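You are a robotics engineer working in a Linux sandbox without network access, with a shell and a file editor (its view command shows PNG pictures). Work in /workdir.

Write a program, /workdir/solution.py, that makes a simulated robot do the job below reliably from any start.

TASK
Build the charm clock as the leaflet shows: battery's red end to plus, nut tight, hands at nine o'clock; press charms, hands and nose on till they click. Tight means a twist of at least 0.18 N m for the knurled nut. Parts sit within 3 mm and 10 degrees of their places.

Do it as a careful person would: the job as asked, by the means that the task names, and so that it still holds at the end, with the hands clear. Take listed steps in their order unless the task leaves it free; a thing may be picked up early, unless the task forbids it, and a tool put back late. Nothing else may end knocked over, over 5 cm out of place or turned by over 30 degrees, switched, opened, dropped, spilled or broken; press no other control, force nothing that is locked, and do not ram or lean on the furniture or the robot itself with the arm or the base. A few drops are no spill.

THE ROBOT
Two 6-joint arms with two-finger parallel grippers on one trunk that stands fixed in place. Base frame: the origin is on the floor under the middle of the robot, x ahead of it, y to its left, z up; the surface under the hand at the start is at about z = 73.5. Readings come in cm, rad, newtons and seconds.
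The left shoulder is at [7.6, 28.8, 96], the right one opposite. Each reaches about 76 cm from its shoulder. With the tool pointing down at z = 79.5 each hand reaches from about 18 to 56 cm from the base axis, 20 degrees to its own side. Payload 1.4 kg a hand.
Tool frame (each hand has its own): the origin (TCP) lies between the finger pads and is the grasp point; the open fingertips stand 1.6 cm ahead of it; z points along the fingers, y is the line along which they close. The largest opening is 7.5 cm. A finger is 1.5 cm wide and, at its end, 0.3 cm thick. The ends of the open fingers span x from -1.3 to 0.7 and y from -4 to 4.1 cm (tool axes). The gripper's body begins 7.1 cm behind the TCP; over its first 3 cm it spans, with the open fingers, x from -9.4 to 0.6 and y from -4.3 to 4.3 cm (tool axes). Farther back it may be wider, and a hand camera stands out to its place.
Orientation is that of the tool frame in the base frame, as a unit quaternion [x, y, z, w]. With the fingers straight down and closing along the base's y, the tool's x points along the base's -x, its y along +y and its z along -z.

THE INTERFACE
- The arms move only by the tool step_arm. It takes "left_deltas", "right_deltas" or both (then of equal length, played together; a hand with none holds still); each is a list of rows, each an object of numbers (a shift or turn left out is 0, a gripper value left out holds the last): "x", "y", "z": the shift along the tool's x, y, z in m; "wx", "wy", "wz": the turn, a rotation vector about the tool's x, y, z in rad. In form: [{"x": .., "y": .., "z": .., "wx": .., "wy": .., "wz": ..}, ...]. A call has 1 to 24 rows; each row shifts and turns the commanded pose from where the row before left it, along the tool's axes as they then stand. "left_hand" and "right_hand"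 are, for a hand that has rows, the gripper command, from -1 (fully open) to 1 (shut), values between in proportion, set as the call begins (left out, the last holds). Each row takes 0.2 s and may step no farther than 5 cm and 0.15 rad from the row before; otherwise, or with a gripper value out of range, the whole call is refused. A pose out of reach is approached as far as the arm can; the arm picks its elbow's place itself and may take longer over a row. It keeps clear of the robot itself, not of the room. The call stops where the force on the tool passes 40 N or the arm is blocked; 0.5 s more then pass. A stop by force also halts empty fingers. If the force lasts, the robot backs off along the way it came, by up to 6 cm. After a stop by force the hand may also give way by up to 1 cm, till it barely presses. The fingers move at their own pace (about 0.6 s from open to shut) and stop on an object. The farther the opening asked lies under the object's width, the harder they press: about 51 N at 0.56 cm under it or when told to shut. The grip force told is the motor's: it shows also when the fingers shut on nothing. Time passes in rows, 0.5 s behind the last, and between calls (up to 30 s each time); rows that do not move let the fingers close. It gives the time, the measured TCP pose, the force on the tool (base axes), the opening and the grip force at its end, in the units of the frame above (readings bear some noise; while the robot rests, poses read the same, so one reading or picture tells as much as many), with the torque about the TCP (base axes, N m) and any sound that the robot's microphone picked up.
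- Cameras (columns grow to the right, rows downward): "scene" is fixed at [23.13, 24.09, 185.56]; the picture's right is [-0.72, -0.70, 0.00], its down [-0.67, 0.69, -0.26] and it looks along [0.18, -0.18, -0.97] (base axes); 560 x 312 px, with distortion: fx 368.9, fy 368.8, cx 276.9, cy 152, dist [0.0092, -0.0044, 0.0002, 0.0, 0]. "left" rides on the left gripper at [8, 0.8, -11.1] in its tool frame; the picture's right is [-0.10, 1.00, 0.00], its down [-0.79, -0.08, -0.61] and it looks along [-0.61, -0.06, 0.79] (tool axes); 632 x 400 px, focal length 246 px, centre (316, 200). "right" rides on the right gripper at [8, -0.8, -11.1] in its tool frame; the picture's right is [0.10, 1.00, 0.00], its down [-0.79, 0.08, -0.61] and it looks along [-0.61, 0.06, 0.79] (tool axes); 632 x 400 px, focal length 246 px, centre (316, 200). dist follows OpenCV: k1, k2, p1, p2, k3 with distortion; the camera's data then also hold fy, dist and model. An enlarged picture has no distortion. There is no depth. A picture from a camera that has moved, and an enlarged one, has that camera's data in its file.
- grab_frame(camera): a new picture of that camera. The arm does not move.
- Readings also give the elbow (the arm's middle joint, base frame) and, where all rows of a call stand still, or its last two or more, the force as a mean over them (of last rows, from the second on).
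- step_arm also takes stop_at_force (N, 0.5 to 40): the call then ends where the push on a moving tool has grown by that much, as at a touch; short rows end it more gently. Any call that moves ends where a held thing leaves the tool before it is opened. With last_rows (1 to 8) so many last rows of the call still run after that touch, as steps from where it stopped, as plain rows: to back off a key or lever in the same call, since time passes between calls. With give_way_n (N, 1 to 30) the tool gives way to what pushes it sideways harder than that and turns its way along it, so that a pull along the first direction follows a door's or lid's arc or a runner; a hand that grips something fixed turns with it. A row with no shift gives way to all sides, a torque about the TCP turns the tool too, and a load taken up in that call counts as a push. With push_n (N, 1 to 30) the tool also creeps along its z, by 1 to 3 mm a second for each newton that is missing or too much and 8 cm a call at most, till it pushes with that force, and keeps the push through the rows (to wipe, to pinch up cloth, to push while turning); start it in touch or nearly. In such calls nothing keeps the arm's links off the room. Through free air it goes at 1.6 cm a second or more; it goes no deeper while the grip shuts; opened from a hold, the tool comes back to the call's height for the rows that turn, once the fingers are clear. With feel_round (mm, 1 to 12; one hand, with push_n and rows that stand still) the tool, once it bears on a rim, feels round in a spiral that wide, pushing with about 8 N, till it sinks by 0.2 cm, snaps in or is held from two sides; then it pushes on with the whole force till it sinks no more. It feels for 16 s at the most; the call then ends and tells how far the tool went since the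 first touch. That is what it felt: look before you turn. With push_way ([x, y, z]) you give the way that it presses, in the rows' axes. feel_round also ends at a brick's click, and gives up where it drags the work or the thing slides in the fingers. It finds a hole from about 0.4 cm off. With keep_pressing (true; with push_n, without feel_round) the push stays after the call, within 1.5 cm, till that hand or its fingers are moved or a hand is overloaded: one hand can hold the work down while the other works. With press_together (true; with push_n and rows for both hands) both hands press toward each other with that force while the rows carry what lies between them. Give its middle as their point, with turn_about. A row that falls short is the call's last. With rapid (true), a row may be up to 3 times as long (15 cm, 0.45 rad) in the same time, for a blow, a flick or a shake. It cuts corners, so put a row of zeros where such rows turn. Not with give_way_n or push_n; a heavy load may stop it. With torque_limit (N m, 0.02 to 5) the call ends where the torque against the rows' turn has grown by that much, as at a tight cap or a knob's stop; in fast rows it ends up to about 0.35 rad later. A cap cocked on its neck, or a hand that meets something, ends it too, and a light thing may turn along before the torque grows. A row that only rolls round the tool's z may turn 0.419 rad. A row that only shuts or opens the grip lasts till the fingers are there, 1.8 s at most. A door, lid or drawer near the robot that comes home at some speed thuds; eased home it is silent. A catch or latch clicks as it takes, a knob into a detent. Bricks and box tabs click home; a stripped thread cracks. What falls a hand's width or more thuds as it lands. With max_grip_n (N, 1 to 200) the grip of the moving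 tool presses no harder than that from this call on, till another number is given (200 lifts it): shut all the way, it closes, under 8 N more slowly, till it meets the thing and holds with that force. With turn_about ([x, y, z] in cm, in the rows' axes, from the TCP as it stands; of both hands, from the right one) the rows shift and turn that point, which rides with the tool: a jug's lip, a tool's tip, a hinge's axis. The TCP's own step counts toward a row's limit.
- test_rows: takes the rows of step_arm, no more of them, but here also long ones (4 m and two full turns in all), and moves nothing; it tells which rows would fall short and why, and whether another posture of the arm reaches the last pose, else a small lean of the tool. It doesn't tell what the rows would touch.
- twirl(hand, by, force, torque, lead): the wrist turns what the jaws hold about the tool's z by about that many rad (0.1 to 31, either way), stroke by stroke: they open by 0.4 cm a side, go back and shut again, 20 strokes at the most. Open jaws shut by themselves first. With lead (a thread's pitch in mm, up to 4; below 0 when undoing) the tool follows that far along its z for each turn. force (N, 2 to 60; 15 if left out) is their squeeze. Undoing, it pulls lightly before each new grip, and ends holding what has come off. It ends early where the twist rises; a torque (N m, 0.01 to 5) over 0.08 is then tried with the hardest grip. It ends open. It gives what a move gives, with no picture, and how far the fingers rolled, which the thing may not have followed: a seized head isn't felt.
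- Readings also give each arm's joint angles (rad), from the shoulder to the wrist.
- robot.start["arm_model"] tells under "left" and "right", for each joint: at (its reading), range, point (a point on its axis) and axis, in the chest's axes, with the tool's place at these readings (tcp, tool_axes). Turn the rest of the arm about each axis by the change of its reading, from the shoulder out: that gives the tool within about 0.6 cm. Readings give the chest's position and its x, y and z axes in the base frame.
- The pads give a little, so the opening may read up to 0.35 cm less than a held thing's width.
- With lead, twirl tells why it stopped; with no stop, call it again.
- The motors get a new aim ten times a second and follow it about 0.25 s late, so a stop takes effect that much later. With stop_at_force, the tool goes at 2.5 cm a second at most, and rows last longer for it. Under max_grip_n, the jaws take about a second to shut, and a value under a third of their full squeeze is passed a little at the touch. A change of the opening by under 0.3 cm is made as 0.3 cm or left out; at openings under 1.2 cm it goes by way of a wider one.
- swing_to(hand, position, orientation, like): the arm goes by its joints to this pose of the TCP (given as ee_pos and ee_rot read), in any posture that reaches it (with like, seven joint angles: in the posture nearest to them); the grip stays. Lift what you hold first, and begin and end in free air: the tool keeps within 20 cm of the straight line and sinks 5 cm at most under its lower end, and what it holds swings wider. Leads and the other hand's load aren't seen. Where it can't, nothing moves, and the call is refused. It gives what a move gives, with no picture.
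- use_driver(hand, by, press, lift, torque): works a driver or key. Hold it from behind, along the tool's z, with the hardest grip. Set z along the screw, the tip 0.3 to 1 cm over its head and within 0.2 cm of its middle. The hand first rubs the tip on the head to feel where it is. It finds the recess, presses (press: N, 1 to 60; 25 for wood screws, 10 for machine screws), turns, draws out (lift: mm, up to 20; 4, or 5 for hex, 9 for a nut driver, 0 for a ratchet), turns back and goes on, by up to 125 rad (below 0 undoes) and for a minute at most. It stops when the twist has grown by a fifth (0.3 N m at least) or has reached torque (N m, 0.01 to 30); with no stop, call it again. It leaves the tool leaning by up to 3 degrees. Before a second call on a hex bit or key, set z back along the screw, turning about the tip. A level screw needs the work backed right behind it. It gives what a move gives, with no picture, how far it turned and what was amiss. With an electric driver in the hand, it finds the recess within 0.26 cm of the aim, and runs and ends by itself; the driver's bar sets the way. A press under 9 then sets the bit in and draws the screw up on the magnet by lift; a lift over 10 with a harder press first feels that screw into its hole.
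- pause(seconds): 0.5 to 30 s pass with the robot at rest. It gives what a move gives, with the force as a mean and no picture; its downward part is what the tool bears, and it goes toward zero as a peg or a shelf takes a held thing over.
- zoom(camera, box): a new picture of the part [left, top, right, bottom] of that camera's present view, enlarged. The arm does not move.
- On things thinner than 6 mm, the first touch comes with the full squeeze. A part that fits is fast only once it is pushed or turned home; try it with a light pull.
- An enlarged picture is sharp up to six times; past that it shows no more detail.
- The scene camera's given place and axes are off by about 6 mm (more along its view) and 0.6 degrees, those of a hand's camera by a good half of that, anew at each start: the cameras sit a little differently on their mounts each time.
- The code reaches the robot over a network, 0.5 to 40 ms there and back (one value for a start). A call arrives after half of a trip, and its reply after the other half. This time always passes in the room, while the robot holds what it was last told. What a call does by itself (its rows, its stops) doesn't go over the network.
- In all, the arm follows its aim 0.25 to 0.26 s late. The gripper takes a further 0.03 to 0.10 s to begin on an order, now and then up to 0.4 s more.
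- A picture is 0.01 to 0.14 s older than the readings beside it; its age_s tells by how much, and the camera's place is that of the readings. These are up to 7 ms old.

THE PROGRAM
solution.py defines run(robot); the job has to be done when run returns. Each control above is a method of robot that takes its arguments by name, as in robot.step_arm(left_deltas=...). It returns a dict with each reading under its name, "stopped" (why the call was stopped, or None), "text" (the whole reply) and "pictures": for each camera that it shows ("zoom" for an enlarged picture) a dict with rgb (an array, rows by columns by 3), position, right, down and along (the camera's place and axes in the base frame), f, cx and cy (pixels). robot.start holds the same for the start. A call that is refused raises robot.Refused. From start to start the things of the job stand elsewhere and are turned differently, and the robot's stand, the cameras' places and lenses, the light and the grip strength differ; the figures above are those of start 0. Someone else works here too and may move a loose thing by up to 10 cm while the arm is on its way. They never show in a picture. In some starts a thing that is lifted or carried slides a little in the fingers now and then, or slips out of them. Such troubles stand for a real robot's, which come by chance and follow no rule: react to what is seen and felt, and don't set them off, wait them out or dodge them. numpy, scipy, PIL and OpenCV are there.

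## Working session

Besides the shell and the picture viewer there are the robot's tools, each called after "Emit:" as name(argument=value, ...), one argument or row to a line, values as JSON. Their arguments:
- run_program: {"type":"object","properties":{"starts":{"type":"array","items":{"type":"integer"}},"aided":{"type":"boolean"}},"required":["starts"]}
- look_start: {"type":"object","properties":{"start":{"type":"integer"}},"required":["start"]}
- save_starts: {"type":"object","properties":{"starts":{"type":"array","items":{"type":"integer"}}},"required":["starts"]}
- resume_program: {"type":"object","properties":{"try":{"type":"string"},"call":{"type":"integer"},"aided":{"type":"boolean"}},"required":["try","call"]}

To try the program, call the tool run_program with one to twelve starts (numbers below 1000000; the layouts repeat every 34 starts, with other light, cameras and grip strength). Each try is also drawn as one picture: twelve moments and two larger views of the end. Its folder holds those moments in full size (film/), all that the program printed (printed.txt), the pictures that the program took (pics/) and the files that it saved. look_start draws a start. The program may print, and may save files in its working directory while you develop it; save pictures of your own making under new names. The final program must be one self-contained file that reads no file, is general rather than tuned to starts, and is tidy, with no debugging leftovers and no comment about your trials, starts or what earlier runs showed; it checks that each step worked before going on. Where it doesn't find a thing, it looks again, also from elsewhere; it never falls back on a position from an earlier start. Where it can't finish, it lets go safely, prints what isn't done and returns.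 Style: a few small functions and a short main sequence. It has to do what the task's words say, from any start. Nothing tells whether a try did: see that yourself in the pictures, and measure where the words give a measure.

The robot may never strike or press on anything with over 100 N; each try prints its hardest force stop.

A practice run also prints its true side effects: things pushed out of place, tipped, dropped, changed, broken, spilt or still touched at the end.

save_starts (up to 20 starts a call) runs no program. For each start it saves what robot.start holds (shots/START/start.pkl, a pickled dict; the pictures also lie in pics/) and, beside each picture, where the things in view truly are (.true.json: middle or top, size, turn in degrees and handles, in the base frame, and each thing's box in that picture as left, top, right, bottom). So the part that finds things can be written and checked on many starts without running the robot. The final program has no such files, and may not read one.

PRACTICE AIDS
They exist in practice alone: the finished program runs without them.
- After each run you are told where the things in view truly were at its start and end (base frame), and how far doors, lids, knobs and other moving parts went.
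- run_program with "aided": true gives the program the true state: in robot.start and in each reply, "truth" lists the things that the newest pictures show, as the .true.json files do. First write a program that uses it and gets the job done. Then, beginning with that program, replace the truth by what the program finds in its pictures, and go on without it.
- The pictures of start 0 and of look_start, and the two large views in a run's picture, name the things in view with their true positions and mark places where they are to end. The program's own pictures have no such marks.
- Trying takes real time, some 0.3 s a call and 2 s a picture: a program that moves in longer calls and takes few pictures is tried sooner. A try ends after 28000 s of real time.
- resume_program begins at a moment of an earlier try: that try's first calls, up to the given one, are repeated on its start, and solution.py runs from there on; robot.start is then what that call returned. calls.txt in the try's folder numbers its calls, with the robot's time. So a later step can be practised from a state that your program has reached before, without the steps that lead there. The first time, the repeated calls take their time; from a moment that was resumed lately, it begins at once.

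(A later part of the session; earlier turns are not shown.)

```bash
cd /workdir; cat src/c_vision.py src/d_arm.py
```

```text
# ---------------------------------------------------------------- vision

LYING, LEANING = (0.3, 0.3, 0.4, 0.01, 0.01, 0.15), (0.5, 0.5, 0.8, 0.15, 0.15, 0.15)


def tone(rgb):
    """Colour as logarithms, with brightness counting little, so that light and shade matter less."""
    rgb = np.asarray(rgb, np.float32)
    logs = np.log(np.maximum(rgb, 0.2 * rgb.max(-1, keepdims=True)) + 6)
    return logs - 0.7 * logs.mean(-1, keepdims=True)


def shaded(colour, beside):
    """The colour of a side face, which is darker and mirrors what lies beside it."""
    beside = np.asarray(beside, float)
    return np.asarray(colour) * 0.5 * (beside / beside.mean(-1, keepdims=True)) ** 0.8


def glaring(colour, share=0.4):
    return (1 - share) * np.asarray(colour) + share * np.array(WHITE)


class Picture:
    """A picture, with the layers that stand in front of whatever is looked for."""

    def __init__(self, rgb, focal, centre, camera, screens=()):
        self.rgb, self.focal, self.centre, self.camera = rgb, focal, np.asarray(centre, float), camera
        self.screens = list(screens)
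        self.size = np.array(rgb.shape[1::-1])
        self.smooth = cv2.GaussianBlur(rgb.astype(np.float32), (0, 0), 0.7)
        self.tone = tone(self.smooth)

    def project(self, points):
        local = (np.asarray(points) - self.camera[:3, 3]) @ self.camera[:3, :3]
        return self.centre + self.focal * local[..., :2] / np.maximum(local[..., 2:], 0.3)

    def on_plane(self, pixels, z):
        rays = np.insert((pixels - self.centre) / self.focal, 2, 1, axis=-1) @ self.camera[:3, :3].T
        return self.camera[:3, 3] + rays * (z - self.camera[2, 3]) / np.minimum(rays[..., 2:], -1e-3)

    def scale(self, point):
        """Pixels for a centimetre at this point."""
        return self.focal / max((point - self.camera[:3, 3]) @ self.camera[:3, 2], 0.3)

    def paint(self, layers):
        """A map of the layer on top at each pixel, and the outlines of the traced pieces."""
        labels, outlines = np.full(self.size[::-1], -1, np.int16), []
        for index, layer in enumerate(layers):
            for piece in layer.pieces:
                pixels = self.project(piece)
                if (pixels.max(0) > 0).all() and (pixels.min(0) < self.size).all():
                    hull = cv2.convexHull(pixels.astype(np.float32), returnPoints=False)[:, 0]
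                    cv2.fillConvexPoly(labels, np.round((pixels[hull] - 0.5) * 16).astype(np.int32), index, shift=4)
                    if layer.traced:
                        outlines.append((index, piece[hull], pixels[hull]))
        return labels, outlines


def camera_pose(data):
    pose = shift(*data['position'])
    pose[:3, :3] = Rotation.from_matrix(np.c_[data['right'], data['down'], data['along']]).as_matrix()
    return pose


def outline_samples(picture, layers, own):
    """Points on the visible outlines of the layers in the range own, with normals and the colours on both sides."""
    labels, outlines = picture.paint(layers)
    rows = [np.zeros((0, 6))]
    for index, corners, pixels in outlines:
        if index in own:
            sides = np.roll(pixels, -1, 0) - pixels
            lengths = norm(sides, axis=1) + 1e-9
            ends = np.cumsum(lengths)
            marks = np.arange(2, ends[-1], 4)
            i = np.searchsorted(ends, marks)
            share = ((ends[i] - marks) / lengths[i])[:, None]
            rows.append(np.c_[corners[i] * share + np.roll(corners, -1, 0)[i] * (1 - share),
                              sides[i, ::-1] * [1, -1] / lengths[i, None], np.full(len(i), index)])
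    rows = np.vstack(rows)
    pixels = picture.project(rows[:, :3])
    inside = ((pixels > 4) & (pixels < picture.size - 4)).all(1)
    rows, pixels = rows[inside], pixels[inside]
    inner, outer = (labels[tuple((pixels + step * rows[:, 3:5]).astype(int).T[::-1])] for step in (-1.3, 1.6))
    colours = np.array([layer.colour for layer in layers] + [MAT], float)
    seen = (inner == rows[:, 5]) & (outer < inner) & (colours[inner] != colours[outer]).any(1)
    return rows[seen, :3], rows[seen, 3:5], colours[inner[seen]], colours[outer[seen]]


def find_edges(picture, pixels, normals, inner, outer, reach):
    """Along each normal: where the colour changes from inner to outer, and how well it does."""
    steps = np.arange(-reach - 2, reach + 2.01, 0.5)
    path = pixels[:, None] + steps[:, None] * normals[:, None] - 0.5
    across = normals[:, None, ::-1] * [-1.2, 1.2]

    def sample(image):
        return sum(cv2.remap(image, (path + k * across).astype(np.float32), None, cv2.INTER_LINEAR,
                             borderMode=cv2.BORDER_REPLICATE) for k in (-1, 0, 1)) / 3

    tones, scores = sample(picture.tone), []
    change = tones[:, :-8] - tones[:, 8:]
    for colour in (inner, shaded(inner, outer), glaring(inner)):
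        wanted = (tone(colour) - tone(outer))[:, None]
        size = norm(wanted, axis=2) + 1e-6
        along = (change * wanted).sum(2) / size
        aside = np.sqrt(np.maximum((change ** 2).sum(2) - along ** 2, 0))
        scores.append((np.minimum(along, 1.2 * size + 0.2 * along) - 0.7 * aside) / size)
    score = np.max(scores, 0)
    row, best = np.arange(len(pixels)), np.argmax(score * (1 - 0.3 * (steps[4:-4] / reach) ** 2), 1)
    ramp = sample(picture.smooth)[row[:, None], best[:, None] + np.arange(9)]
    span = (ramp[:, 0] - ramp[:, 8])[:, None]
    share = np.clip(((ramp - ramp[:, 8:]) * span).sum(2) / ((span ** 2).sum(2) + 1e-6), -0.2, 1.2)
    offset = steps[best] + 0.5 * (share.sum(1) - 0.5)
    return pixels + offset[:, None] * normals, np.clip((score[row, best] - 0.15) / 0.3, 0, 1)


def refine(picture, model, prior, spread, reach=0.3, behind=(), before=None, start=None):
    """Fits a model's outlines to the picture. Returns its pose and the share of the outline that was found."""
    behind, before = list(behind), picture.screens if before is None else list(before)
    own = range(len(behind), len(behind) + len(model))
    stiffness = 1 / np.square(spread)
    six = np.zeros(6) if start is None else untwist(inv(prior) @ start)
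    widest = np.clip(reach * picture.scale(prior[:3, 3]), 4, 40)
    for pixel_reach in np.geomspace(widest, 3, int(2 + widest ** 0.5)).round():
        pose = prior @ twist(six)
        points, normals, inner, outer = outline_samples(picture, behind + moved(model, pose) + before, own)
        if len(points) < 12:
            return pose, 0.0
        edges, trust = find_edges(picture, picture.project(points), normals, inner, outer, pixel_reach)
        points = carry(inv(pose), points)

        def misfit(values):
            return ((picture.project(carry(prior @ twist(values), points)) - edges) * normals).sum(1)

        for tolerance in np.maximum(0.6, pixel_reach / 3 * 0.75 ** np.arange(4)):
            error = misfit(six)
            slope = np.stack([(misfit(six + 1e-4 * unit) - error) / 1e-4 for unit in np.eye(6)], 1)
            weight = trust / (1 + (error / tolerance) ** 2) ** 2 / (3 * tolerance) ** 2
            six = six - np.linalg.solve(slope.T @ (slope * weight[:, None]) + np.diag(stiffness),
                                        slope.T @ (weight * error) + stiffness * six)
    return prior @ twist(six), float(np.mean(trust * (abs(misfit(six)) < 1.5)))


def against_mat(picture):
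    """The picture with the mat's light and shade evened out, a mask of the bare mat, and one of the open view."""
    grid = np.dstack(np.meshgrid(*(np.arange(n) + 0.5 for n in picture.size)))
    places = picture.on_plane(grid, TABLE)
    screened = (picture.paint(picture.screens)[0] >= 0).astype(np.uint8)
    view = (cv2.dilate(screened, np.ones((5, 5), np.uint8)) == 0) & (places[..., 0] > BEAM_FRONT - 1)
    hue = picture.tone - picture.tone.mean(2, keepdims=True)
    mat_hue = tone(MAT) - tone(MAT).mean()
    mat = view & (norm(hue - mat_hue, axis=2) < 0.2) & (hue[..., 1] - hue[..., 0] > 0) & (hue[..., 1] > 0.03)
    mat &= (abs(places[..., 0] - 48) < 34) & (abs(places[..., 1]) < 65)
    if mat.sum() < 500:
        return picture.smooth, mat, view
    local = np.median(picture.smooth[mat], axis=0) * np.ones_like(picture.smooth)
    scale = picture.scale(np.median(places[mat], axis=0))
    for blur in (8, 3, 1.5):
        even = picture.smooth / local * MAT
        if blur < 8:
            mat = view & (norm(tone(even) - tone(MAT), axis=2) < 0.15)
        small = cv2.resize(np.dstack([picture.smooth, np.ones(mat.shape)]) * mat[..., None], None, fx=0.125, fy=0.125,
                           interpolation=cv2.INTER_AREA)
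        sums = cv2.resize(cv2.GaussianBlur(small, (0, 0), blur * scale / 8), tuple(map(int, picture.size)))
        local = (sums[..., :3] + 0.02 * local) / (sums[..., 3:] + 0.02)
    even = (picture.smooth / local * MAT).astype(np.float32)
    return even, view & (norm(tone(even) - tone(MAT), axis=2) < 0.17), view


def erased(picture, even, layers):
    """The evened picture with bare mat wherever it shows what these layers lead one to expect."""
    labels, tones, result = picture.paint(layers)[0], tone(even), even.copy()
    for index in np.unique(labels[labels >= 0]):
        near = cv2.dilate((labels == index).astype(np.uint8), np.ones((7, 7), np.uint8)) > 0
        near[near] = unlike(tones[near], layers[index].colour) < 0.3
        result[near] = MAT
    return result


def match(picture, even, view, name, place, slack, yaws=None):
    """Slides and turns a coloured drawing of the part over the picture. Returns the likeliest poses, with scores."""
    model, symmetry = KINDS[name].model, KINDS[name].symmetry
    points = points_of(model)
    middle = (points.min(0) + points.max(0)) / 2
    radius = norm(points - middle, axis=1).max()
    place = np.r_[place[:2], place[2] + middle[2]]
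    pixels = picture.project(place + prism(oval(radius), -middle[2], middle[2]))
    zoom = min(1.0, (34 + 3 * radius) / np.ptp(pixels, axis=0).max())
    pad = int(slack * picture.scale(place) * zoom) + 1
    corner, size = pixels.min(0) - 4 / zoom, np.ceil(np.ptp(pixels, axis=0) * zoom).astype(int) + 9
    warp = np.c_[np.eye(2) * zoom, pad - (corner - 0.5) * zoom - 0.5]
    patch, valid = (cv2.warpAffine(cv2.GaussianBlur(image, (0, 0), 0.3 / zoom), warp, tuple(map(int, size + 2 * pad)))
                    for image in (even, view.astype(np.float32)))
    tones = tone(patch)
    from_mat = norm(tones - tone(MAT), axis=2)
    gains = []
    for layer in model:
        off = unlike(tones, layer.colour)
        gains.append(((from_mat - off) / (from_mat + off + 0.05) * (valid > 0.9)).astype(np.float32))
    clutter = (np.clip(from_mat / 0.2 - 0.6, 0, 1) * (valid > 0.9)).astype(np.float32)
    canvas = Picture(np.zeros((*size[::-1], 3)), picture.focal * zoom, (picture.centre - corner) * zoom, picture.camera)
    found = []
    for yaw in np.radians(np.arange(0, 360 / symmetry, 15 if symmetry > 5 else 10)) if yaws is None else yaws:
        pose = flat(*place, yaw) @ shift(*-middle)
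        labels = canvas.paint(moved(model, pose))[0]
        body = (labels >= 0).astype(np.float32)
        fringe = cv2.dilate(body, np.ones((7, 7), np.uint8)) - cv2.dilate(body, np.ones((3, 3), np.uint8))
        total = sum(cv2.matchTemplate(gain, (labels == index).astype(np.float32), cv2.TM_CCORR) for index, gain in enumerate(gains))
        _, score, _, at = cv2.minMaxLoc((total - 0.5 * cv2.matchTemplate(clutter, fringe, cv2.TM_CCORR)) / (body.sum() + 1))
        moved_to = picture.on_plane(picture.project(place) + (np.array(at) - pad) / zoom, place[2])
        found.append(Thing(name, shift(*(moved_to - place)) @ pose, likeness=score))
    scores = np.array([thing.score for thing in found])
    peaks = (scores >= ndimage.maximum_filter1d(scores, 5, mode='wrap')) & (scores > scores.max() - 0.1)
    return [found[index] for index in np.argsort(-scores) if peaks[index]][:4]


def unlike(tones, colour):
    """How far tones are from a colour in light, in shade, overexposed or in glare."""
    looks = [colour, shaded(colour, MAT), np.multiply(colour, 0.6), np.minimum(glaring(colour, 0.25), [190, 205, 195]),
             *(glaring(colour, share) for share in (0.12, 0.25, 0.4, 0.65, 1))]
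    return (norm(tones[..., None, :] - tone(looks), axis=-1) + [0, 0.03, 0.03, 0.06, 0.02, 0.04, 0.05, 0.09, 0.12]).min(-1)


def blobs(picture, even, mat, view):
    """Patches that stand out from the mat: the place on the table, the area in cm2 and the tones of each."""
    solid = cv2.morphologyEx((view & ~mat).astype(np.uint8), cv2.MORPH_OPEN, np.ones((2, 2), np.uint8))
    count, labels, stats, centres = cv2.connectedComponentsWithStats(solid)
    for index in range(1, count):
        place = picture.on_plane(centres[index] + 0.5, TABLE + 0.5) - [0, 0, 0.5]
        if stats[index, 4] > 25 and 12 < place[0] < 82 and abs(place[1]) < 68:
            yield place, stats[index, 4] / picture.scale(place) ** 2, tone(even[labels == index])


def identify(picture, even, view, name, place, slack, spread, reach, yaws=None, behind=()):
    """The best fit of a kind of thing near a place."""
    best = Thing(name, shift(*place))
    for guess in match(picture, even, view, name, place, slack, yaws):
        nearby = yaw_of(guess.pose) + np.radians([-5, 0, 5])
        guess = match(picture, even, view, name, np.r_[guess.middle[:2], place[2]], 0.3 * slack + 0.2, nearby)[0]
        if guess.likeness > 0.05:
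            fit = Thing(name, *refine(picture, guess.model, guess.pose, spread, reach, behind), guess.likeness)
            best = max(best, fit, key=lambda thing: thing.score)
    return best


def in_view(picture, view, thing):
    """Whether a thing lies inside the picture and is not much hidden."""
    pixels = picture.project(points_of(thing.layers))
    return ndimage.map_coordinates(view.astype(float), pixels.T[::-1], order=0).mean() > 0.75


def spot(picture, names):
    """The small parts that lie on the mat in this picture."""
    even, mat, view = against_mat(picture)
    found = []
    for place, area, tones in blobs(picture, even, mat, view):
        if 1.0 < area < 30:
            fits = [identify(picture, even, view, name, place, 0.8 if area < 12 else 2.5, LYING, 0.2)
                    for name in names if np.mean(unlike(tones, KINDS[name].model[0].colour) < 0.3) > 0.25]
            for thing in sorted(fits, key=lambda fit: -fit.score):
                if thing.share > 0.5 and thing.score > 0.8 and in_view(picture, view, thing) and not any(map(thing.overlaps, found)):
                    found.append(thing)
    return found


# ---------------------------------------------------------------- the arms

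SHOULDERS = {'left': shift(6, 30, 96), 'right': shift(6, -30, 96)}
UPPER_ARM, FOREARM, FOREARM_BEND, WRIST = 26.4, np.hypot(24.5, 6), np.arctan2(6, 24.5), 7.4
FLANGE = turn(1, np.pi) @ shift(4.4, 0, 16.63)
LOWEST = np.array([-2.0, -1.5, FOREARM_BEND + 0.15, -1.5, -1.45, -2.0])
HIGHEST = np.array([2.0, 2.0, 2.9, 1.5, 1.45, 2.0])
FRICTION_LAG, LOADED_LAG = np.array([7, 4, 6, 6, 6.5, 6]) / 1000, np.array([0, 9, 0, 0, 0, 0]) / 1000
BACKLASH = np.array([2.7, 0, 0, 0, 1, 0.5]) / 1000
STIFFNESS = np.array([80, 80, 80, 10, 10, 10]) * 100
WIDE_OPEN, FINGERTIP, PAD = 7.5, 1.6, np.array([-0.05, 0, 1.25])
HOVER, CRUISE = 4.0, TABLE + 11
# The camera, the gripper's body and the fingertips, in the tool frame.
CAMERA = np.vstack([block(7.2, 10.2, -2.2, 2.2, -12.4), block(7.2, 8.7, -2.2, 2.2, -10.2), block(2, 5, -2, 2, -10)])
BODY, TIPS = block(-9.4, 1, -5, 5, -7.1), block(-0.6, 0.6, -2.6, 2.6, FINGERTIP)


def forward(shoulder, joints):
    """The tool's pose(s) for six joint angles."""
    q = np.moveaxis(joints, -1, 0)
    return (shoulder @ turn(2, q[0]) @ shift(2) @ turn(1, q[1]) @ shift(z=UPPER_ARM) @ turn(1, q[2])
            @ shift(-6, 0, 24.5) @ turn(1, q[3]) @ shift(z=WRIST) @ turn(1, -np.pi) @ turn(0, q[4]) @ turn(2, q[5]) @ FLANGE)


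def inverse(shoulder, pose, least_bend=0.0):
    """The joint angles for the tool's pose(s). Where that is too far, the arm stretches toward it."""
    wrist = inv(shoulder) @ pose @ inv(FLANGE)
    swing = np.arctan2(wrist[..., 1, 3], wrist[..., 0, 3])
    m = turn(2, -swing) @ wrist
    dip = np.pi + np.arctan2(m[..., 0, 2], m[..., 2, 2])
    out, up = m[..., 0, 3] - 2 - WRIST * np.sin(dip), m[..., 2, 3] - WRIST * np.cos(dip)
    cosine = (out ** 2 + up ** 2 - UPPER_ARM ** 2 - FOREARM ** 2) / (2 * UPPER_ARM * FOREARM)
    bend = np.arccos(np.clip(cosine, -1, np.cos(least_bend)))
    lift = np.arctan2(out, up) - np.arctan2(FOREARM * np.sin(bend), UPPER_ARM + FOREARM * np.cos(bend))
    return np.stack([swing, lift, bend + FOREARM_BEND, dip - lift - bend - FOREARM_BEND,
                     np.arcsin(np.clip(-m[..., 1, 2], -1, 1)), np.arctan2(m[..., 1, 0], m[..., 1, 1])], -1)


def pointing(heading, pitch):
    """The tool's turn: fingers down, leaning forward by pitch, the camera looking along heading."""
    return turn(2, heading) @ turn(1, np.pi - np.asarray(pitch))


def hand_points(opening):
    """Points on the fingers, the gripper's body and its camera, in the tool frame."""
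    points = [CAMERA, BODY]
    for z in (1.6, 1.4, 1.0, 0.5, 0, -1, -2, -3, -4, -5.2):
        back, front, thick = (np.interp(-z, -FINGER[:, 0], column) for column in FINGER.T[1:])
        points += [[(x, side * (opening / 2 + y), z) for x in np.linspace(back, front, 5) for y in (0, thick) for side in (-1, 1)]]
    return np.vstack(points)


def clearance(poses):
    """How far the hand stays from the beam that carries the arms, and from their posts."""
    x, y, z = np.moveaxis(carry(poses, np.vstack([CAMERA, BODY, TIPS, (BODY + TIPS) / 2])), -1, 0)
    return np.minimum(np.maximum(x - BEAM_FRONT, z - BEAM_TOP), np.hypot(x - 6, abs(y) - 30) - POST_RADIUS).min(-1)


def as_rows(poses):
    steps = [untwist(inv(a) @ b) * [0.01, 0.01, 0.01, 1, 1, 1] for a, b in zip(poses, poses[1:])]
    return [dict(zip(('x', 'y', 'z', 'wx', 'wy', 'wz'), map(float, step))) for step in steps]


class Arm:
    """One arm with its camera. Its joints and poses are the true ones: the readings, corrected by the calibration."""

    def __init__(self, robot, side):
        self.robot, self.side, self.shoulder = robot, side, SHOULDERS[side]
        self.offsets, self.sag, self.reading = np.zeros(6), np.zeros(2), None
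        self.lag = self.load = np.zeros(6)
        self.clicked = False
        self.note(robot.start)
        data = robot.start['pictures'][side]
        self.given_lens = self.lens = inv(self.pose) @ camera_pose(data)
        self.focal, self.centre, self.size = data['f'], (data['cx'], data['cy']), np.array(data['rgb'].shape[1::-1])

    def note(self, reply):
        pose = shift(*reply[self.side + '_ee_pos'])
        pose[:3, :3] = Rotation.from_quat(reply[self.side + '_ee_rot']).as_matrix()
        motors = inverse(SHOULDERS[self.side], pose)
        self.reading = motors if self.reading is None else np.clip(self.reading, motors - BACKLASH, motors + BACKLASH)
        self.opening, self.torque, self.reply = reply[self.side + '_width'], reply[self.side + '_wrist_torque'][2], reply
        self.clicked |= any(sound in str(reply.get('heard')) for sound in ('snap', 'click'))

    def errors(self, joints):
        """What the true joint angles have more than the readings."""
        errors = np.zeros_like(joints) + self.offsets
        errors[..., 1] += self.sag[0] * (np.sin(joints[..., 1]) - 0.5)
        errors[..., 3] += self.sag[1] * np.sin(joints[..., 1:4].sum(-1))
        return errors

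    @property
    def joints(self):
        return self.reading + self.errors(self.reading)

    @property
    def pose(self):
        return forward(self.shoulder, self.joints)

    def margin(self, poses):
        """How far (rad) the joints stay from their limits at the pose(s); below 0 it is out of reach.

        The elbow's room counts less, as a stretched arm is unsteady. A centimetre to the robot's body counts as 0.1 rad.
        """
        joints = inverse(self.shoulder, poses)
        reading = joints - self.errors(joints)
        room = np.minimum((np.minimum(reading, joints) - LOWEST) * [1, 1, 0.45, 1, 1, 1], HIGHEST - reading).min(-1)
        return np.minimum(room, 0.1 * np.minimum(clearance(poses) + 1, clearance(forward(SHOULDERS[self.side], reading))))

    def send(self, rows, opening=None, **options):
        """Plays rows. Tells whether they were cut short."""
        if opening is not None:
            options[self.side + '_hand'] = float(np.clip(1 - 2 * opening / WIDE_OPEN, -1, 1))
        self.note(self.robot.step_arm(**{self.side + '_deltas': rows}, **options))
        halted = bool(self.reply['stopped']) or 'out of reach' in self.reply['text']
        if halted or 'now the measured' in self.reply['text']:
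            self.lag = self.load = np.zeros(6)
        log('step', self, rows=rows, options=options)  # DBG
        return halted

    def give(self, joints, push):
        """How far the aims must lie past these angles for the soft joints to press the fingers straight down."""
        steps = forward(self.shoulder, joints + 1e-4 * np.eye(6)) - forward(self.shoulder, joints)
        return -push * (steps @ np.r_[PAD, 1])[:, 2] / 1e-4 / STIFFNESS

    def follow(self, path, push=None, stride=4.0, rest=1, least=1, **options):
        """Goes through a list of joint angles. The last aim leads by as much as friction will hold each joint back.

        With push (N, 0 too) the hand expects to bear on something, and presses down with that force.
        Tells whether the way was cut short.
        """
        path = np.vstack([self.reading, np.clip(path - self.errors(np.array(path)), LOWEST, HIGHEST)])
        last = path[-1] - path[-2]
        way, far = np.sign(last), abs(last) > 0.015
        friction = FRICTION_LAG + LOADED_LAG * abs(np.sin(path[-1, 1]))
        carried = self.lag if push is not None else np.clip(self.lag, -2.5 * friction, 2.5 * friction)
        slack = friction - carried * way
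        loads = [self.load] + [self.give(joints, push or 0) for joints in path[1:]]
        aims = path + loads + np.array([self.lag] + [carried] * (len(path) - 1))
        aims[-1] += way * np.where(far, slack, np.maximum(slack, 0.001) * np.clip(abs(last) / 0.002, 0, 1) ** 2)
        rows = []
        for a, b in zip(aims, aims[1:]):
            poses = forward(self.shoulder, np.linspace(a, b, 9))
            length = sum(max(norm(six[:3]) / stride, norm(six[3:]) / 0.12) for six in map(untwist, inv(poses[:-1]) @ poses[1:]))
            count = max(int(max(length, abs(b - a)[:3].max() / 0.12)) + 1, least)
            rows += as_rows(forward(self.shoulder, np.linspace(a, b, count + 1)))
        rows += [{'x': 0}] * rest
        for first in range(0, len(rows), 24):
            if self.send(rows[first:first + 24], **options):
                return True
        self.load, self.lag = loads[-1], aims[-1] - loads[-1] - self.reading
        if push is None:
            self.lag = np.where(far, friction * way, np.clip(self.lag, -2.5 * friction, 2.5 * friction))
        return False

    def press(self, push):
        """Presses down with a force from where the hand is."""
        self.follow([self.joints], push, stride=0.8, rest=2)

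    def relax(self):
        """Takes back the aims' lead, so that nothing jumps when the fingers move."""
        aims = np.linspace(self.reading + self.lag + self.load, self.reading, 4)
        if not self.send(as_rows(forward(self.shoulder, aims))):
            self.lag, self.load = aims[-1] - self.reading, np.zeros(6)

    def line(self, pose):
        """Joint angles along the straight way from here to a pose."""
        start = self.pose
        way = untwist(inv(start) @ pose)
        count = int(max(norm(way[:3]) / 2, norm(way[3:]) / 0.1)) + 1
        return [inverse(self.shoulder, start @ twist(way * (k + 1) / count), 0.2) for k in range(count)]

    def go(self, path, **options):
        if path and self.follow(path, **options) and (self.reply['stopped'] or abs(self.joints - path[-1]).max() > 0.06):
            raise Trouble(f'the {self.side} arm met something')

    def move(self, pose, **options):
        self.go(self.line(pose), **options)

    def lift(self, height=HOVER):
        self.move(shift(z=height) @ self.pose, least=2, rest=2)

    def come_down(self, pose, **options):
        """Goes to a pose from just above it, so that friction holds the joints back in a known way."""
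        self.move(shift(z=1.0) @ pose, least=3, **options)
        self.move(pose, least=4, rest=3)

    def miss(self, pose):
        """How far the finger pads are from where they would be at that pose."""
        return (self.pose - pose)[:3] @ np.r_[PAD, 1]

    def raised(self, joints, height):
        """The posture nearest to this one in which no part of the hand is below that height."""
        for _ in range(4):
            pose = forward(self.shoulder, joints)
            missing = height - carry(pose, hand_points(WIDE_OPEN))[:, 2].min()
            if missing > 0.05:
                joints = inverse(self.shoulder, shift(z=missing) @ pose, 0.35)
                joints = np.clip(joints - self.offsets, LOWEST, HIGHEST) + self.offsets
        return joints

    def travel(self, pose, **options):
        """Goes up, across above everything on the table and if need be above the beam, and down to a pose."""
        start, goal = self.joints, inverse(self.shoulder, pose, 0.3)
        for cruise in (CRUISE, BEAM_TOP + 2):
            up, down = ([self.raised(joints, height) for height in np.linspace(TABLE, cruise, 4)[1:]] for joints in (start, goal))
            across = [self.raised(joints, cruise) for joints in np.linspace(up[-1], down[-1], 6)[1:-1]]
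            if clearance(forward(self.shoulder, np.linspace(up[-1:] + across, across + down[-1:], 5))).min() > 2:
                break
        path = [start] + up + across + down[::-1] + [goal]
        self.go([b for a, b in zip(path, path[1:]) if norm(a - b) > 1e-3], rest=2, **options)

    def park(self):
        outward = np.sign(self.shoulder[1, 3])
        pose = shift(20, 52 * outward, 98) @ pointing(outward, 0)
        if apart(self.pose, pose) > 3:
            self.travel(pose)

    def grip(self, opening, **options):
        before = self.reading
        if not self.send([{'x': 0}] * 3, opening, **options):
            self.lag = self.lag + before - self.reading

    def shut(self):
        """Shuts the fingers gently, so that nothing is flicked away, and then squeezes."""
        self.relax()
        self.grip(0, max_grip_n=6)
        self.grip(0, max_grip_n=200)

    def wait(self):
        self.send([{'x': 0}] * 4)

    def look(self, points=None, box=None):
        """A picture, enlarged to take in these points or that box."""
        camera = self.pose @ self.lens
        if points is not None:
            pixels = Picture(np.zeros((8, 8, 3)), self.focal, self.centre, camera).project(points)
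            box = np.clip([pixels.min(0), pixels.max(0)], 0, self.size).ravel()
        if box is None:
            data = self.robot.grab_frame(camera=self.side)['pictures'][self.side]
        else:
            half = self.size / 2 * np.clip(np.max(np.subtract(box[2:], box[:2]) / self.size), 1 / 5, 0.99)
            middle = np.clip(np.add(box[2:], box[:2]) / 2, half, self.size - half)
            data = self.robot.zoom(camera=self.side, box=[*map(float, middle - half), *map(float, middle + half)])['pictures']['zoom']
        log('pic', self, data=data)  # DBG
        return Picture(data['rgb'], data['f'], (data['cx'], data['cy']), camera, moved(finger_model(self.opening), self.pose))
```

```bash
cd /workdir; cat src/e_calibrate.py src/f_bench.py
```

```text
# ---------------------------------------------------------------- calibration

def viewpoints(arm, place, count):
    """Well spread poses from which the hand camera sees a place clear of the fingers."""
    outward = np.arctan2(*(place - arm.shoulder[:3, 3])[1::-1])
    for distances in ((24, 29), (24, 29, 35, 42)):
        grid = np.meshgrid(outward + np.linspace(-1.5, 1.5, 11), np.linspace(-0.3, 0.75, 8), (-0.25, 0, 0.25), distances)
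        heading, pitch, roll, distance = (axis.ravel() for axis in grid)
        poses = pointing(heading, pitch) @ turn(0, roll)
        sight = carry(arm.lens, distance[:, None] * [0, -0.3, 0.95])
        poses[:, :3, 3] = place - (poses[:, :3, :3] @ sight[..., None])[..., 0]
        hand = carry(poses, hand_points(WIDE_OPEN))
        poses = poses[(arm.margin(poses) > 0.14) & (hand[..., 2].min(1) > CRUISE + 1) & (hand[..., 0].min(1) > 20)]
        if len(poses) > 35:
            break
    joints, chosen = inverse(arm.shoulder, poses) * [1, 1, 1, 1.5, 1.5, 0.7], [arm.joints]
    for _ in range(min(count, len(poses))):
        index = norm(joints[:, None] - chosen, axis=2).min(1).argmax() if len(chosen) > 1 else norm(joints - joints.mean(0), axis=1).argmin()
        chosen.append(joints[index])
        yield poses[index]


def around(thing, margin):
    """Points that enclose a thing with a margin."""
    points = points_of(thing.model)
    low, high = points.min(0), points.max(0)
    return carry(thing.pose, prism(oval(*(high - low)[:2] / 2 + margin, *(high + low)[:2] / 2), low[2], high[2]))


def find_large(picture, name, yaws=None, level=0.0):
    """The base or the dial in a picture whose camera pose may be some degrees off."""
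    even, mat, view = against_mat(picture)
    fits = [identify(picture, even, view, name, place + [0, 0, level], 5, (3, 3, 3, 0.1, 0.1, 0.2), 1.2, yaws)
            for place, area, _ in blobs(picture, even, mat, view) if 120 < area < 900]
    log_text('large', name, [round(thing.share, 2) for thing in fits])  # DBG
    return max((thing for thing in fits if thing.share > 0.72), key=lambda thing: thing.score, default=None)


# What is calibrated, as usual value and spread: joint offsets, sag, the shoulder's mount, the camera's mount.
USUAL = np.r_[np.zeros(6), 0.009, 0.01, 0, 0, -0.5, 0, -0.01, np.zeros(6)]
SPREAD = np.r_[0.01, 0.015, 0.015, 0.07, 0.04, 0.04, 0.005, 0.005, 3, 3, 0.6, 0.008, 0.008, [0.3] * 3, [0.006] * 3]


def adjust(arm, sightings, base, first):
    """Fits an arm's errors to its sightings of the base and of its own fingers. Returns each sighting's misfit.

    The first arm also places the base.
    """
    readings, bases, fingers = map(np.array, zip(*sightings))
    start, ahead = base.pose, np.array([0, 0.7, 1.3, 1.14, 0, 0])

    def misfit(values):
        own = USUAL + SPREAD * values[3:]
        arm.offsets, arm.sag, arm.lens = own[:6], own[6:8], twist(own[13:]) @ arm.given_lens
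        arm.shoulder = SHOULDERS[arm.side] @ twist(np.r_[own[8:13], 0])
        base.pose = flat(*start[:2, 3] + values[:2] * first, TABLE, yaw_of(start) + values[2] * first)
        seen = inv(base.pose) @ forward(arm.shoulder, readings + arm.errors(readings)) @ arm.lens @ bases
        return np.r_[np.ravel(np.c_[untwist(seen) / [0.07, 0.07, 0.06, 0.003, 0.003, 0.003],
                                    untwist(arm.lens @ fingers) / [0.08, 0.04, 0.08, 0.02, 0.02, 0.01]]),
                     (forward(arm.shoulder, ahead + arm.errors(ahead)) - forward(SHOULDERS[arm.side], ahead))[:2, 3] / 0.8,
                     values[:3] / 10, values[3:]]

    fit = least_squares(misfit, np.zeros(3 + len(USUAL)))
    fit = least_squares(misfit, fit.x, loss='soft_l1', f_scale=2)
    log_text('cal', len(sightings), np.sqrt(np.mean(fit.fun[:-24] ** 2)), base.pose[:2, 3], np.degrees(arm.offsets), fit.x[9:])  # DBG
    return norm(misfit(fit.x)[:12 * len(sightings)].reshape(-1, 12), axis=1)


def find_fingers(arm, picture):
    """Where a picture shows the fingers, and the share of their outline."""
    fits = []
    for step in np.vstack([np.zeros(3), np.eye(3), -np.eye(3)]):
        start = arm.pose @ shift(*0.8 * step)
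        fits.append(refine(picture, finger_model(arm.opening), arm.pose, [1] * 3 + [0.02] * 3, 1.5, before=[], start=start))
        if fits[-1][1] > 0.8:
            break
    return max(fits, key=lambda fit: fit[1])


def calibrate(arm, base, first):
    """Calibrates an arm from several views of the base."""
    sightings = []
    for pose in viewpoints(arm, base.pose[:3, 3], 14):
        arm.travel(pose)
        arm.grip(WIDE_OPEN)
        tag('cal')  # DBG
        picture = arm.look(np.vstack([around(base, 1.5 if len(sightings) > 1 else 5), carry(arm.pose, block(0, 0, -4.5, 4.5, -1, 2))]))
        if len(sightings) > 1:
            seen = Thing('base', *refine(picture, base.model, base.pose, (1, 1, 1, 0.04, 0.04, 0.04), 1.2))
        else:
            seen = find_large(picture, 'base', yaw_of(base.pose) + np.array([-0.1, 0, 0.1]))
        fingers, share = find_fingers(arm, picture)
        log_text('seen', seen and seen.share, share)  # DBG
        if seen and seen.share > 0.68 and share > 0.65:
            sightings.append((arm.reading, *inv(picture.camera) @ [seen.pose, fingers]))
            misfits = adjust(arm, sightings, base, first)
            if len(sightings) > 5 and misfits.max() > 5:
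                log_text('OUTLIER', misfits)  # DBG
                del sightings[misfits.argmax()]
                adjust(arm, sightings, base, first)
        if len(sightings) == 8:
            break
    if len(sightings) < 5:
        raise Trouble(f'the {arm.side} arm could not be calibrated')


# ---------------------------------------------------------------- what lies where

def lookouts(side):
    """Poses from which an arm's camera covers its half of the table, from ever more sides."""
    for y, heading in ((22, 0), (6, -0.5), (38, 0.5)):
        for x, z, pitch in ((42, 97, 0), (29, 98, -0.25), (52, 95, 0.3)):
            yield shift(x, y * side, z) @ pointing(heading * side, pitch)


class Bench:
    """The two arms, and what is known of the things on the table."""

    def __init__(self, robot):
        self.arms = [Arm(robot, 'left'), Arm(robot, 'right')]
        self.base, self.load, self.tight = None, None, False
        self.loose, self.fitted, self.tried, self.upset = [], [], [], set()
        self.dice = np.random.default_rng(0)

    def use(self, arm):
        for other in self.arms:
            if other is not arm:
                other.park()

    def set_up(self):
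        """Finds the base, calibrates both arms on it and looks the table over."""
        self.use(self.arms[0])
        base = self.find_base(self.arms[0])
        for arm, side in zip(self.arms, (1, -1)):
            self.use(arm)
            calibrate(arm, base, side == 1)
            for pose in list(lookouts(side))[:3]:
                self.scan(arm, pose, ['dial', *SMALL_PARTS])
        self.base = base

    def find_base(self, arm):
        for pose in lookouts(1):
            arm.travel(pose)
            tag('find')  # DBG
            base = find_large(arm.look(), 'base')
            if base:
                return base
        raise Trouble('the base is not to be seen')

    def scan(self, arm, pose, names):
        self.use(arm)
        arm.travel(pose, opening=WIDE_OPEN)
        tag('tile')  # DBG
        if 'dial' in names and not self.known('dial'):
            self.loose += filter(None, [find_large(arm.look(), 'dial')])
        width, height = arm.size / 2
        for left in (0, width / 2, width):
            self.notice(arm.look(box=[left, 0, left + width, height]), set(names) - {'dial'})

    def kinds(self, names):
        """The kinds to look for. After a mishap, a part may lie any way up."""
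        return [kind for kind in KINDS if kind in names or part_of(kind) in self.upset.intersection(names)]

    def screen(self, picture):
        """Marks the clock, with a little room round it, as hiding the mat in this picture."""
        if self.base:
            picture.screens += moved(self.base.model + self.clock(), self.base.pose @ np.diag([1.03, 1.03, 1, 1]))
        return picture

    def notice(self, picture, names):
        for thing in spot(self.screen(picture), self.kinds(names)):
            rivals = [other for other in self.loose if thing.overlaps(other)]
            if all(thing.score > other.score or self.surplus(thing.part) < 0 < self.surplus(other.part) for other in rivals):
                self.loose = [other for other in self.loose if other not in rivals] + [thing]

    def look_around(self, arm, place, name):
        """Looks for a thing that is not where it was: at once from here, then from above that place."""
        self.notice(arm.look(), [name])
        for pose in list(viewpoints(arm, np.r_[place[:2], TABLE], 2)):
            arm.travel(pose, opening=WIDE_OPEN)
            tag('around')  # DBG
            if name == 'dial':
                self.loose += filter(None, [None if self.known(name) else find_large(arm.look(), name)])
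            else:
                self.notice(arm.look(place + prism(oval(13), 0)), [name])

    def look_on_clock(self, arm, name):
        """Looks for a thing that may have fallen on the clock."""
        self.use(arm)
        place = next(step.place for step in STEPS if step.name == name)
        level = DIAL_SEAT + DIAL_FACE if self.fitted[1:] else BASE_TOP
        places = np.vstack([prism(oval(7.5, count=9), level), [[0, 0, max(level, DIAL_SEAT)], place[:3, 3]]])
        for pose in list(viewpoints(arm, self.base.pose[:3, 3], 3)):
            arm.travel(pose, opening=WIDE_OPEN)
            self.locate(arm, reach=1.2)
            tag('onclock')  # DBG
            picture, clock = arm.look(around(self.base, 4)), moved(self.clock(), self.base.pose)
            even, _, view = against_mat(picture)
            even = erased(picture, even, clock)
            fits = [identify(picture, even, view, name, place, 3.5, LEANING, 0.3, behind=clock) for place in carry(self.base.pose, places)]
            fitted = [Thing(thing.name, self.base.pose @ thing.pose) for thing in self.fitted if thing.name == name]
            best = max(fits, key=lambda fit: fit.score * (not any(map(fit.overlaps, fitted + self.known(name)))))
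            log_text('on clock', name, best.share, best.likeness, (inv(self.base.pose) @ best.pose)[:3, 3], np.degrees(lean_of(best.pose)))  # DBG
            if best.share > 0.55 and best.score > 0.8:
                return self.loose.append(best)

    def known(self, name):
        """The best seen loose things of a name, as many as are still needed."""
        things = sorted((thing for thing in self.loose if thing.part == name), key=lambda thing: -thing.score)
        return things[:len(things) - self.surplus(name)]

    def surplus(self, name):
        """How many more things of a name seem to lie about than are still needed."""
        return sum(thing.part == name for thing in self.loose) - sum(step.name == name for step in STEPS[len(self.fitted):])

    def find(self, name):
        """The loose things of a name. If none is known, the arms search the table."""
        for poses in zip(lookouts(-1), lookouts(1)):
            for arm, pose in zip(self.arms[::-1], poses):
                pose = shift(*self.dice.uniform([-3, -6, -3], [3, 6, 0])) @ pose
                if not self.known(name) and arm.margin(pose) > 0:
                    self.scan(arm, pose, [name])
        for arm in self.arms:
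            if not self.known(name) and name != 'dial':
                self.look_on_clock(arm, name)
        if not self.known(name):
            self.upset.add(name)
            raise Trouble(f'no {name} is to be seen')
        return self.known(name)

    def bears(self, thing):
        """Whether a loose thing lies on the clock."""
        return thing.pose[2, 3] > TABLE + 0.7 and apart(thing.pose, self.base.pose) < 11 + thing.radius

    def resting(self, thing):
        """A loose thing's pose, set level on the table unless it lies on the clock."""
        return thing.pose if self.bears(thing) else flat(*thing.pose[:2, 3], TABLE, yaw_of(thing.pose))

    def close_up(self, arm, thing, margin):
        """A picture of a loose thing, what shows behind it, and how far it may lie from where it was seen."""
        picture = arm.look(around(thing, margin))
        return (picture, moved(self.clock(), self.base.pose), LEANING) if self.bears(thing) else (self.screen(picture), (), LYING)

    def confirm(self, arm, thing):
        """Looks at a loose thing from close by and corrects its pose. Tells whether it is still there."""
        tag('hover')  # DBG
        picture, behind, spread = self.close_up(arm, thing, 2)
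        even, _, view = against_mat(picture)
        place, reach = np.r_[thing.middle[:2], thing.pose[2, 3] if behind else TABLE], 0.6 if behind or thing.radius > 9 else 0.25
        matched = identify(picture, erased(picture, even, behind), view, thing.name, place, 2, spread, reach, behind=behind)
        refitted = Thing(thing.name, *refine(picture, thing.model, thing.pose, spread, 2 * reach, behind))
        seen = max(matched, refitted, key=lambda fit: fit.share + 0.1 * (fit is matched))
        log_text('hover', thing.name, matched.share, matched.likeness, refitted.share, (seen.middle - thing.middle), np.degrees(wrap(yaw_of(seen.pose) - yaw_of(thing.pose))), 'z', seen.pose[2, 3] - TABLE)  # DBG
        others = [] if seen.share > 0.7 or behind else filter(seen.overlaps, spot(picture, self.kinds(SMALL_PARTS)))
        others = [other for other in others if other.name != thing.name and other.share > seen.share + 0.2]
        self.loose += others
        if others: log_text('MISTAKEN', others[0].name, others[0].share)  # DBG
        if others or seen.share < 0.4:
            return False
        thing.pose = min(seen.turns(), key=lambda pose: norm(pose[:3, :3] - thing.pose[:3, :3]))
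        return True

    def clock(self):
        """A model of the clock as far as it is built. What may sit a little off its place is not traced."""
        names = [thing.name for thing in self.fitted]
        layers = [] if 'dial' in names else list(self.base.model)
        for thing in self.fitted[names.index('dial') if 'dial' in names else 0:]:
            layers += [layer._replace(traced=layer.traced and thing.name == 'dial') for layer in thing.layers]
        stacked = [points_of(thing.layers)[:, 2].max() for thing in self.fitted if not thing.pose[:2, 3].any()]
        return layers + (shaft_model(max(stacked)) if stacked else [])

    def locate(self, arm, before=(), reach=0.6):
        """Corrects the clock's pose from where the hand is, as the base may slide. Tells whether it was seen."""
        prior = flat(*self.base.pose[:2, 3], TABLE, yaw_of(self.base.pose))
        for widen in (1, 2.5):
            tag('clock')  # DBG
            picture = arm.look(around(self.base, 1.5))
            pose, share = refine(picture, self.clock(), prior, (0.6, 0.6, 0.25, 0.01, 0.01, 0.06), reach * widen,
                                 before=[*before, *picture.screens], start=self.base.pose)
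            log_text('clock', share, untwist(inv(self.base.pose) @ pose) * [1, 1, 1, 57.3, 57.3, 57.3], 'z', pose[2, 3] - TABLE)  # DBG
            if share > 0.5:
                self.base.pose = pose
                return True
            arm.wait()
        return False

    def find_clock(self, arm):
        """Looks for the clock from high above, wherever it may have got to."""
        mounted = any(thing.name == 'dial' for thing in self.fitted)
        self.use(arm)
        for pose in list(viewpoints(arm, self.base.pose[:3, 3], 4)):
            arm.travel(pose, opening=WIDE_OPEN)
            if self.locate(arm, reach=1.2):
                return
            seen = find_large(arm.look(), 'dial' if mounted else 'base', level=DIAL_SEAT * mounted)
            if seen:
                self.base.pose = flat(*seen.pose[:2, 3], TABLE, yaw_of(seen.pose))
                if self.locate(arm, reach=1.5):
                    return
        raise Trouble('the clock is not to be seen')

    def relief(self, without, additions=()):
        lying = [layer for thing in self.loose if thing is not without for layer in thing.layers]
        return Relief(moved([*self.clock(), *additions], self.base.pose), lying)


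class Relief:
    """A map of how high things stand, and a second one that leaves a wide berth round the clock."""
    CELL, CORNER, SHAPE = 0.2, np.array([0, -80]), (450, 800)

    def __init__(self, clock, others):
        clock, others = self.draw(clock), self.draw(others)
        self.heights = cv2.dilate(np.maximum(clock, others), np.ones((3, 3), np.uint8))
        self.berth = cv2.dilate(clock + (clock > TABLE), cv2.getStructuringElement(cv2.MORPH_ELLIPSE, (9, 9)))

    def draw(self, layers):
        heights = np.full(self.SHAPE, TABLE, np.float32)
        for piece in sorted((piece for layer in layers for piece in layer.pieces), key=lambda piece: piece[:, 2].max()):
            cv2.fillConvexPoly(heights, cv2.convexHull(np.array(self.cells(piece)[::-1]).T.copy()), float(piece[:, 2].max()))
        return heights

    def cells(self, points):
        cells = np.clip(np.round((points[..., :2] - self.CORNER) / self.CELL), 0, np.subtract(self.SHAPE, 1))
        return tuple(np.moveaxis(cells.astype(np.int32), -1, 0))

    def blocked(self, points, heights):
        """For each set of points: the share that lies below a map."""
        return (points[..., 2] < heights[self.cells(points)] + 0.1).mean(-1)

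    def free_spots(self, radius):
        """Places on the mat, within easy reach, that have nothing standing within that radius."""
        room = ndimage.distance_transform_edt(self.heights <= TABLE) * self.CELL
        places = np.array([(x, y, TABLE) for x in range(24, 54, 2) for y in range(-36, 46, 2)])
        rooms, spots = np.minimum(room[self.cells(places)], places[:, 0] - BEAM_FRONT), []
        for index in np.argsort(-np.minimum(rooms, radius + 3) + 0.01 * norm(places[:, :2] - [32, 5], axis=1)):
            if rooms[index] > radius and all(norm(places[index] - spot) > 7 for spot in spots):
                spots.append(places[index])
        return spots[:12]
```

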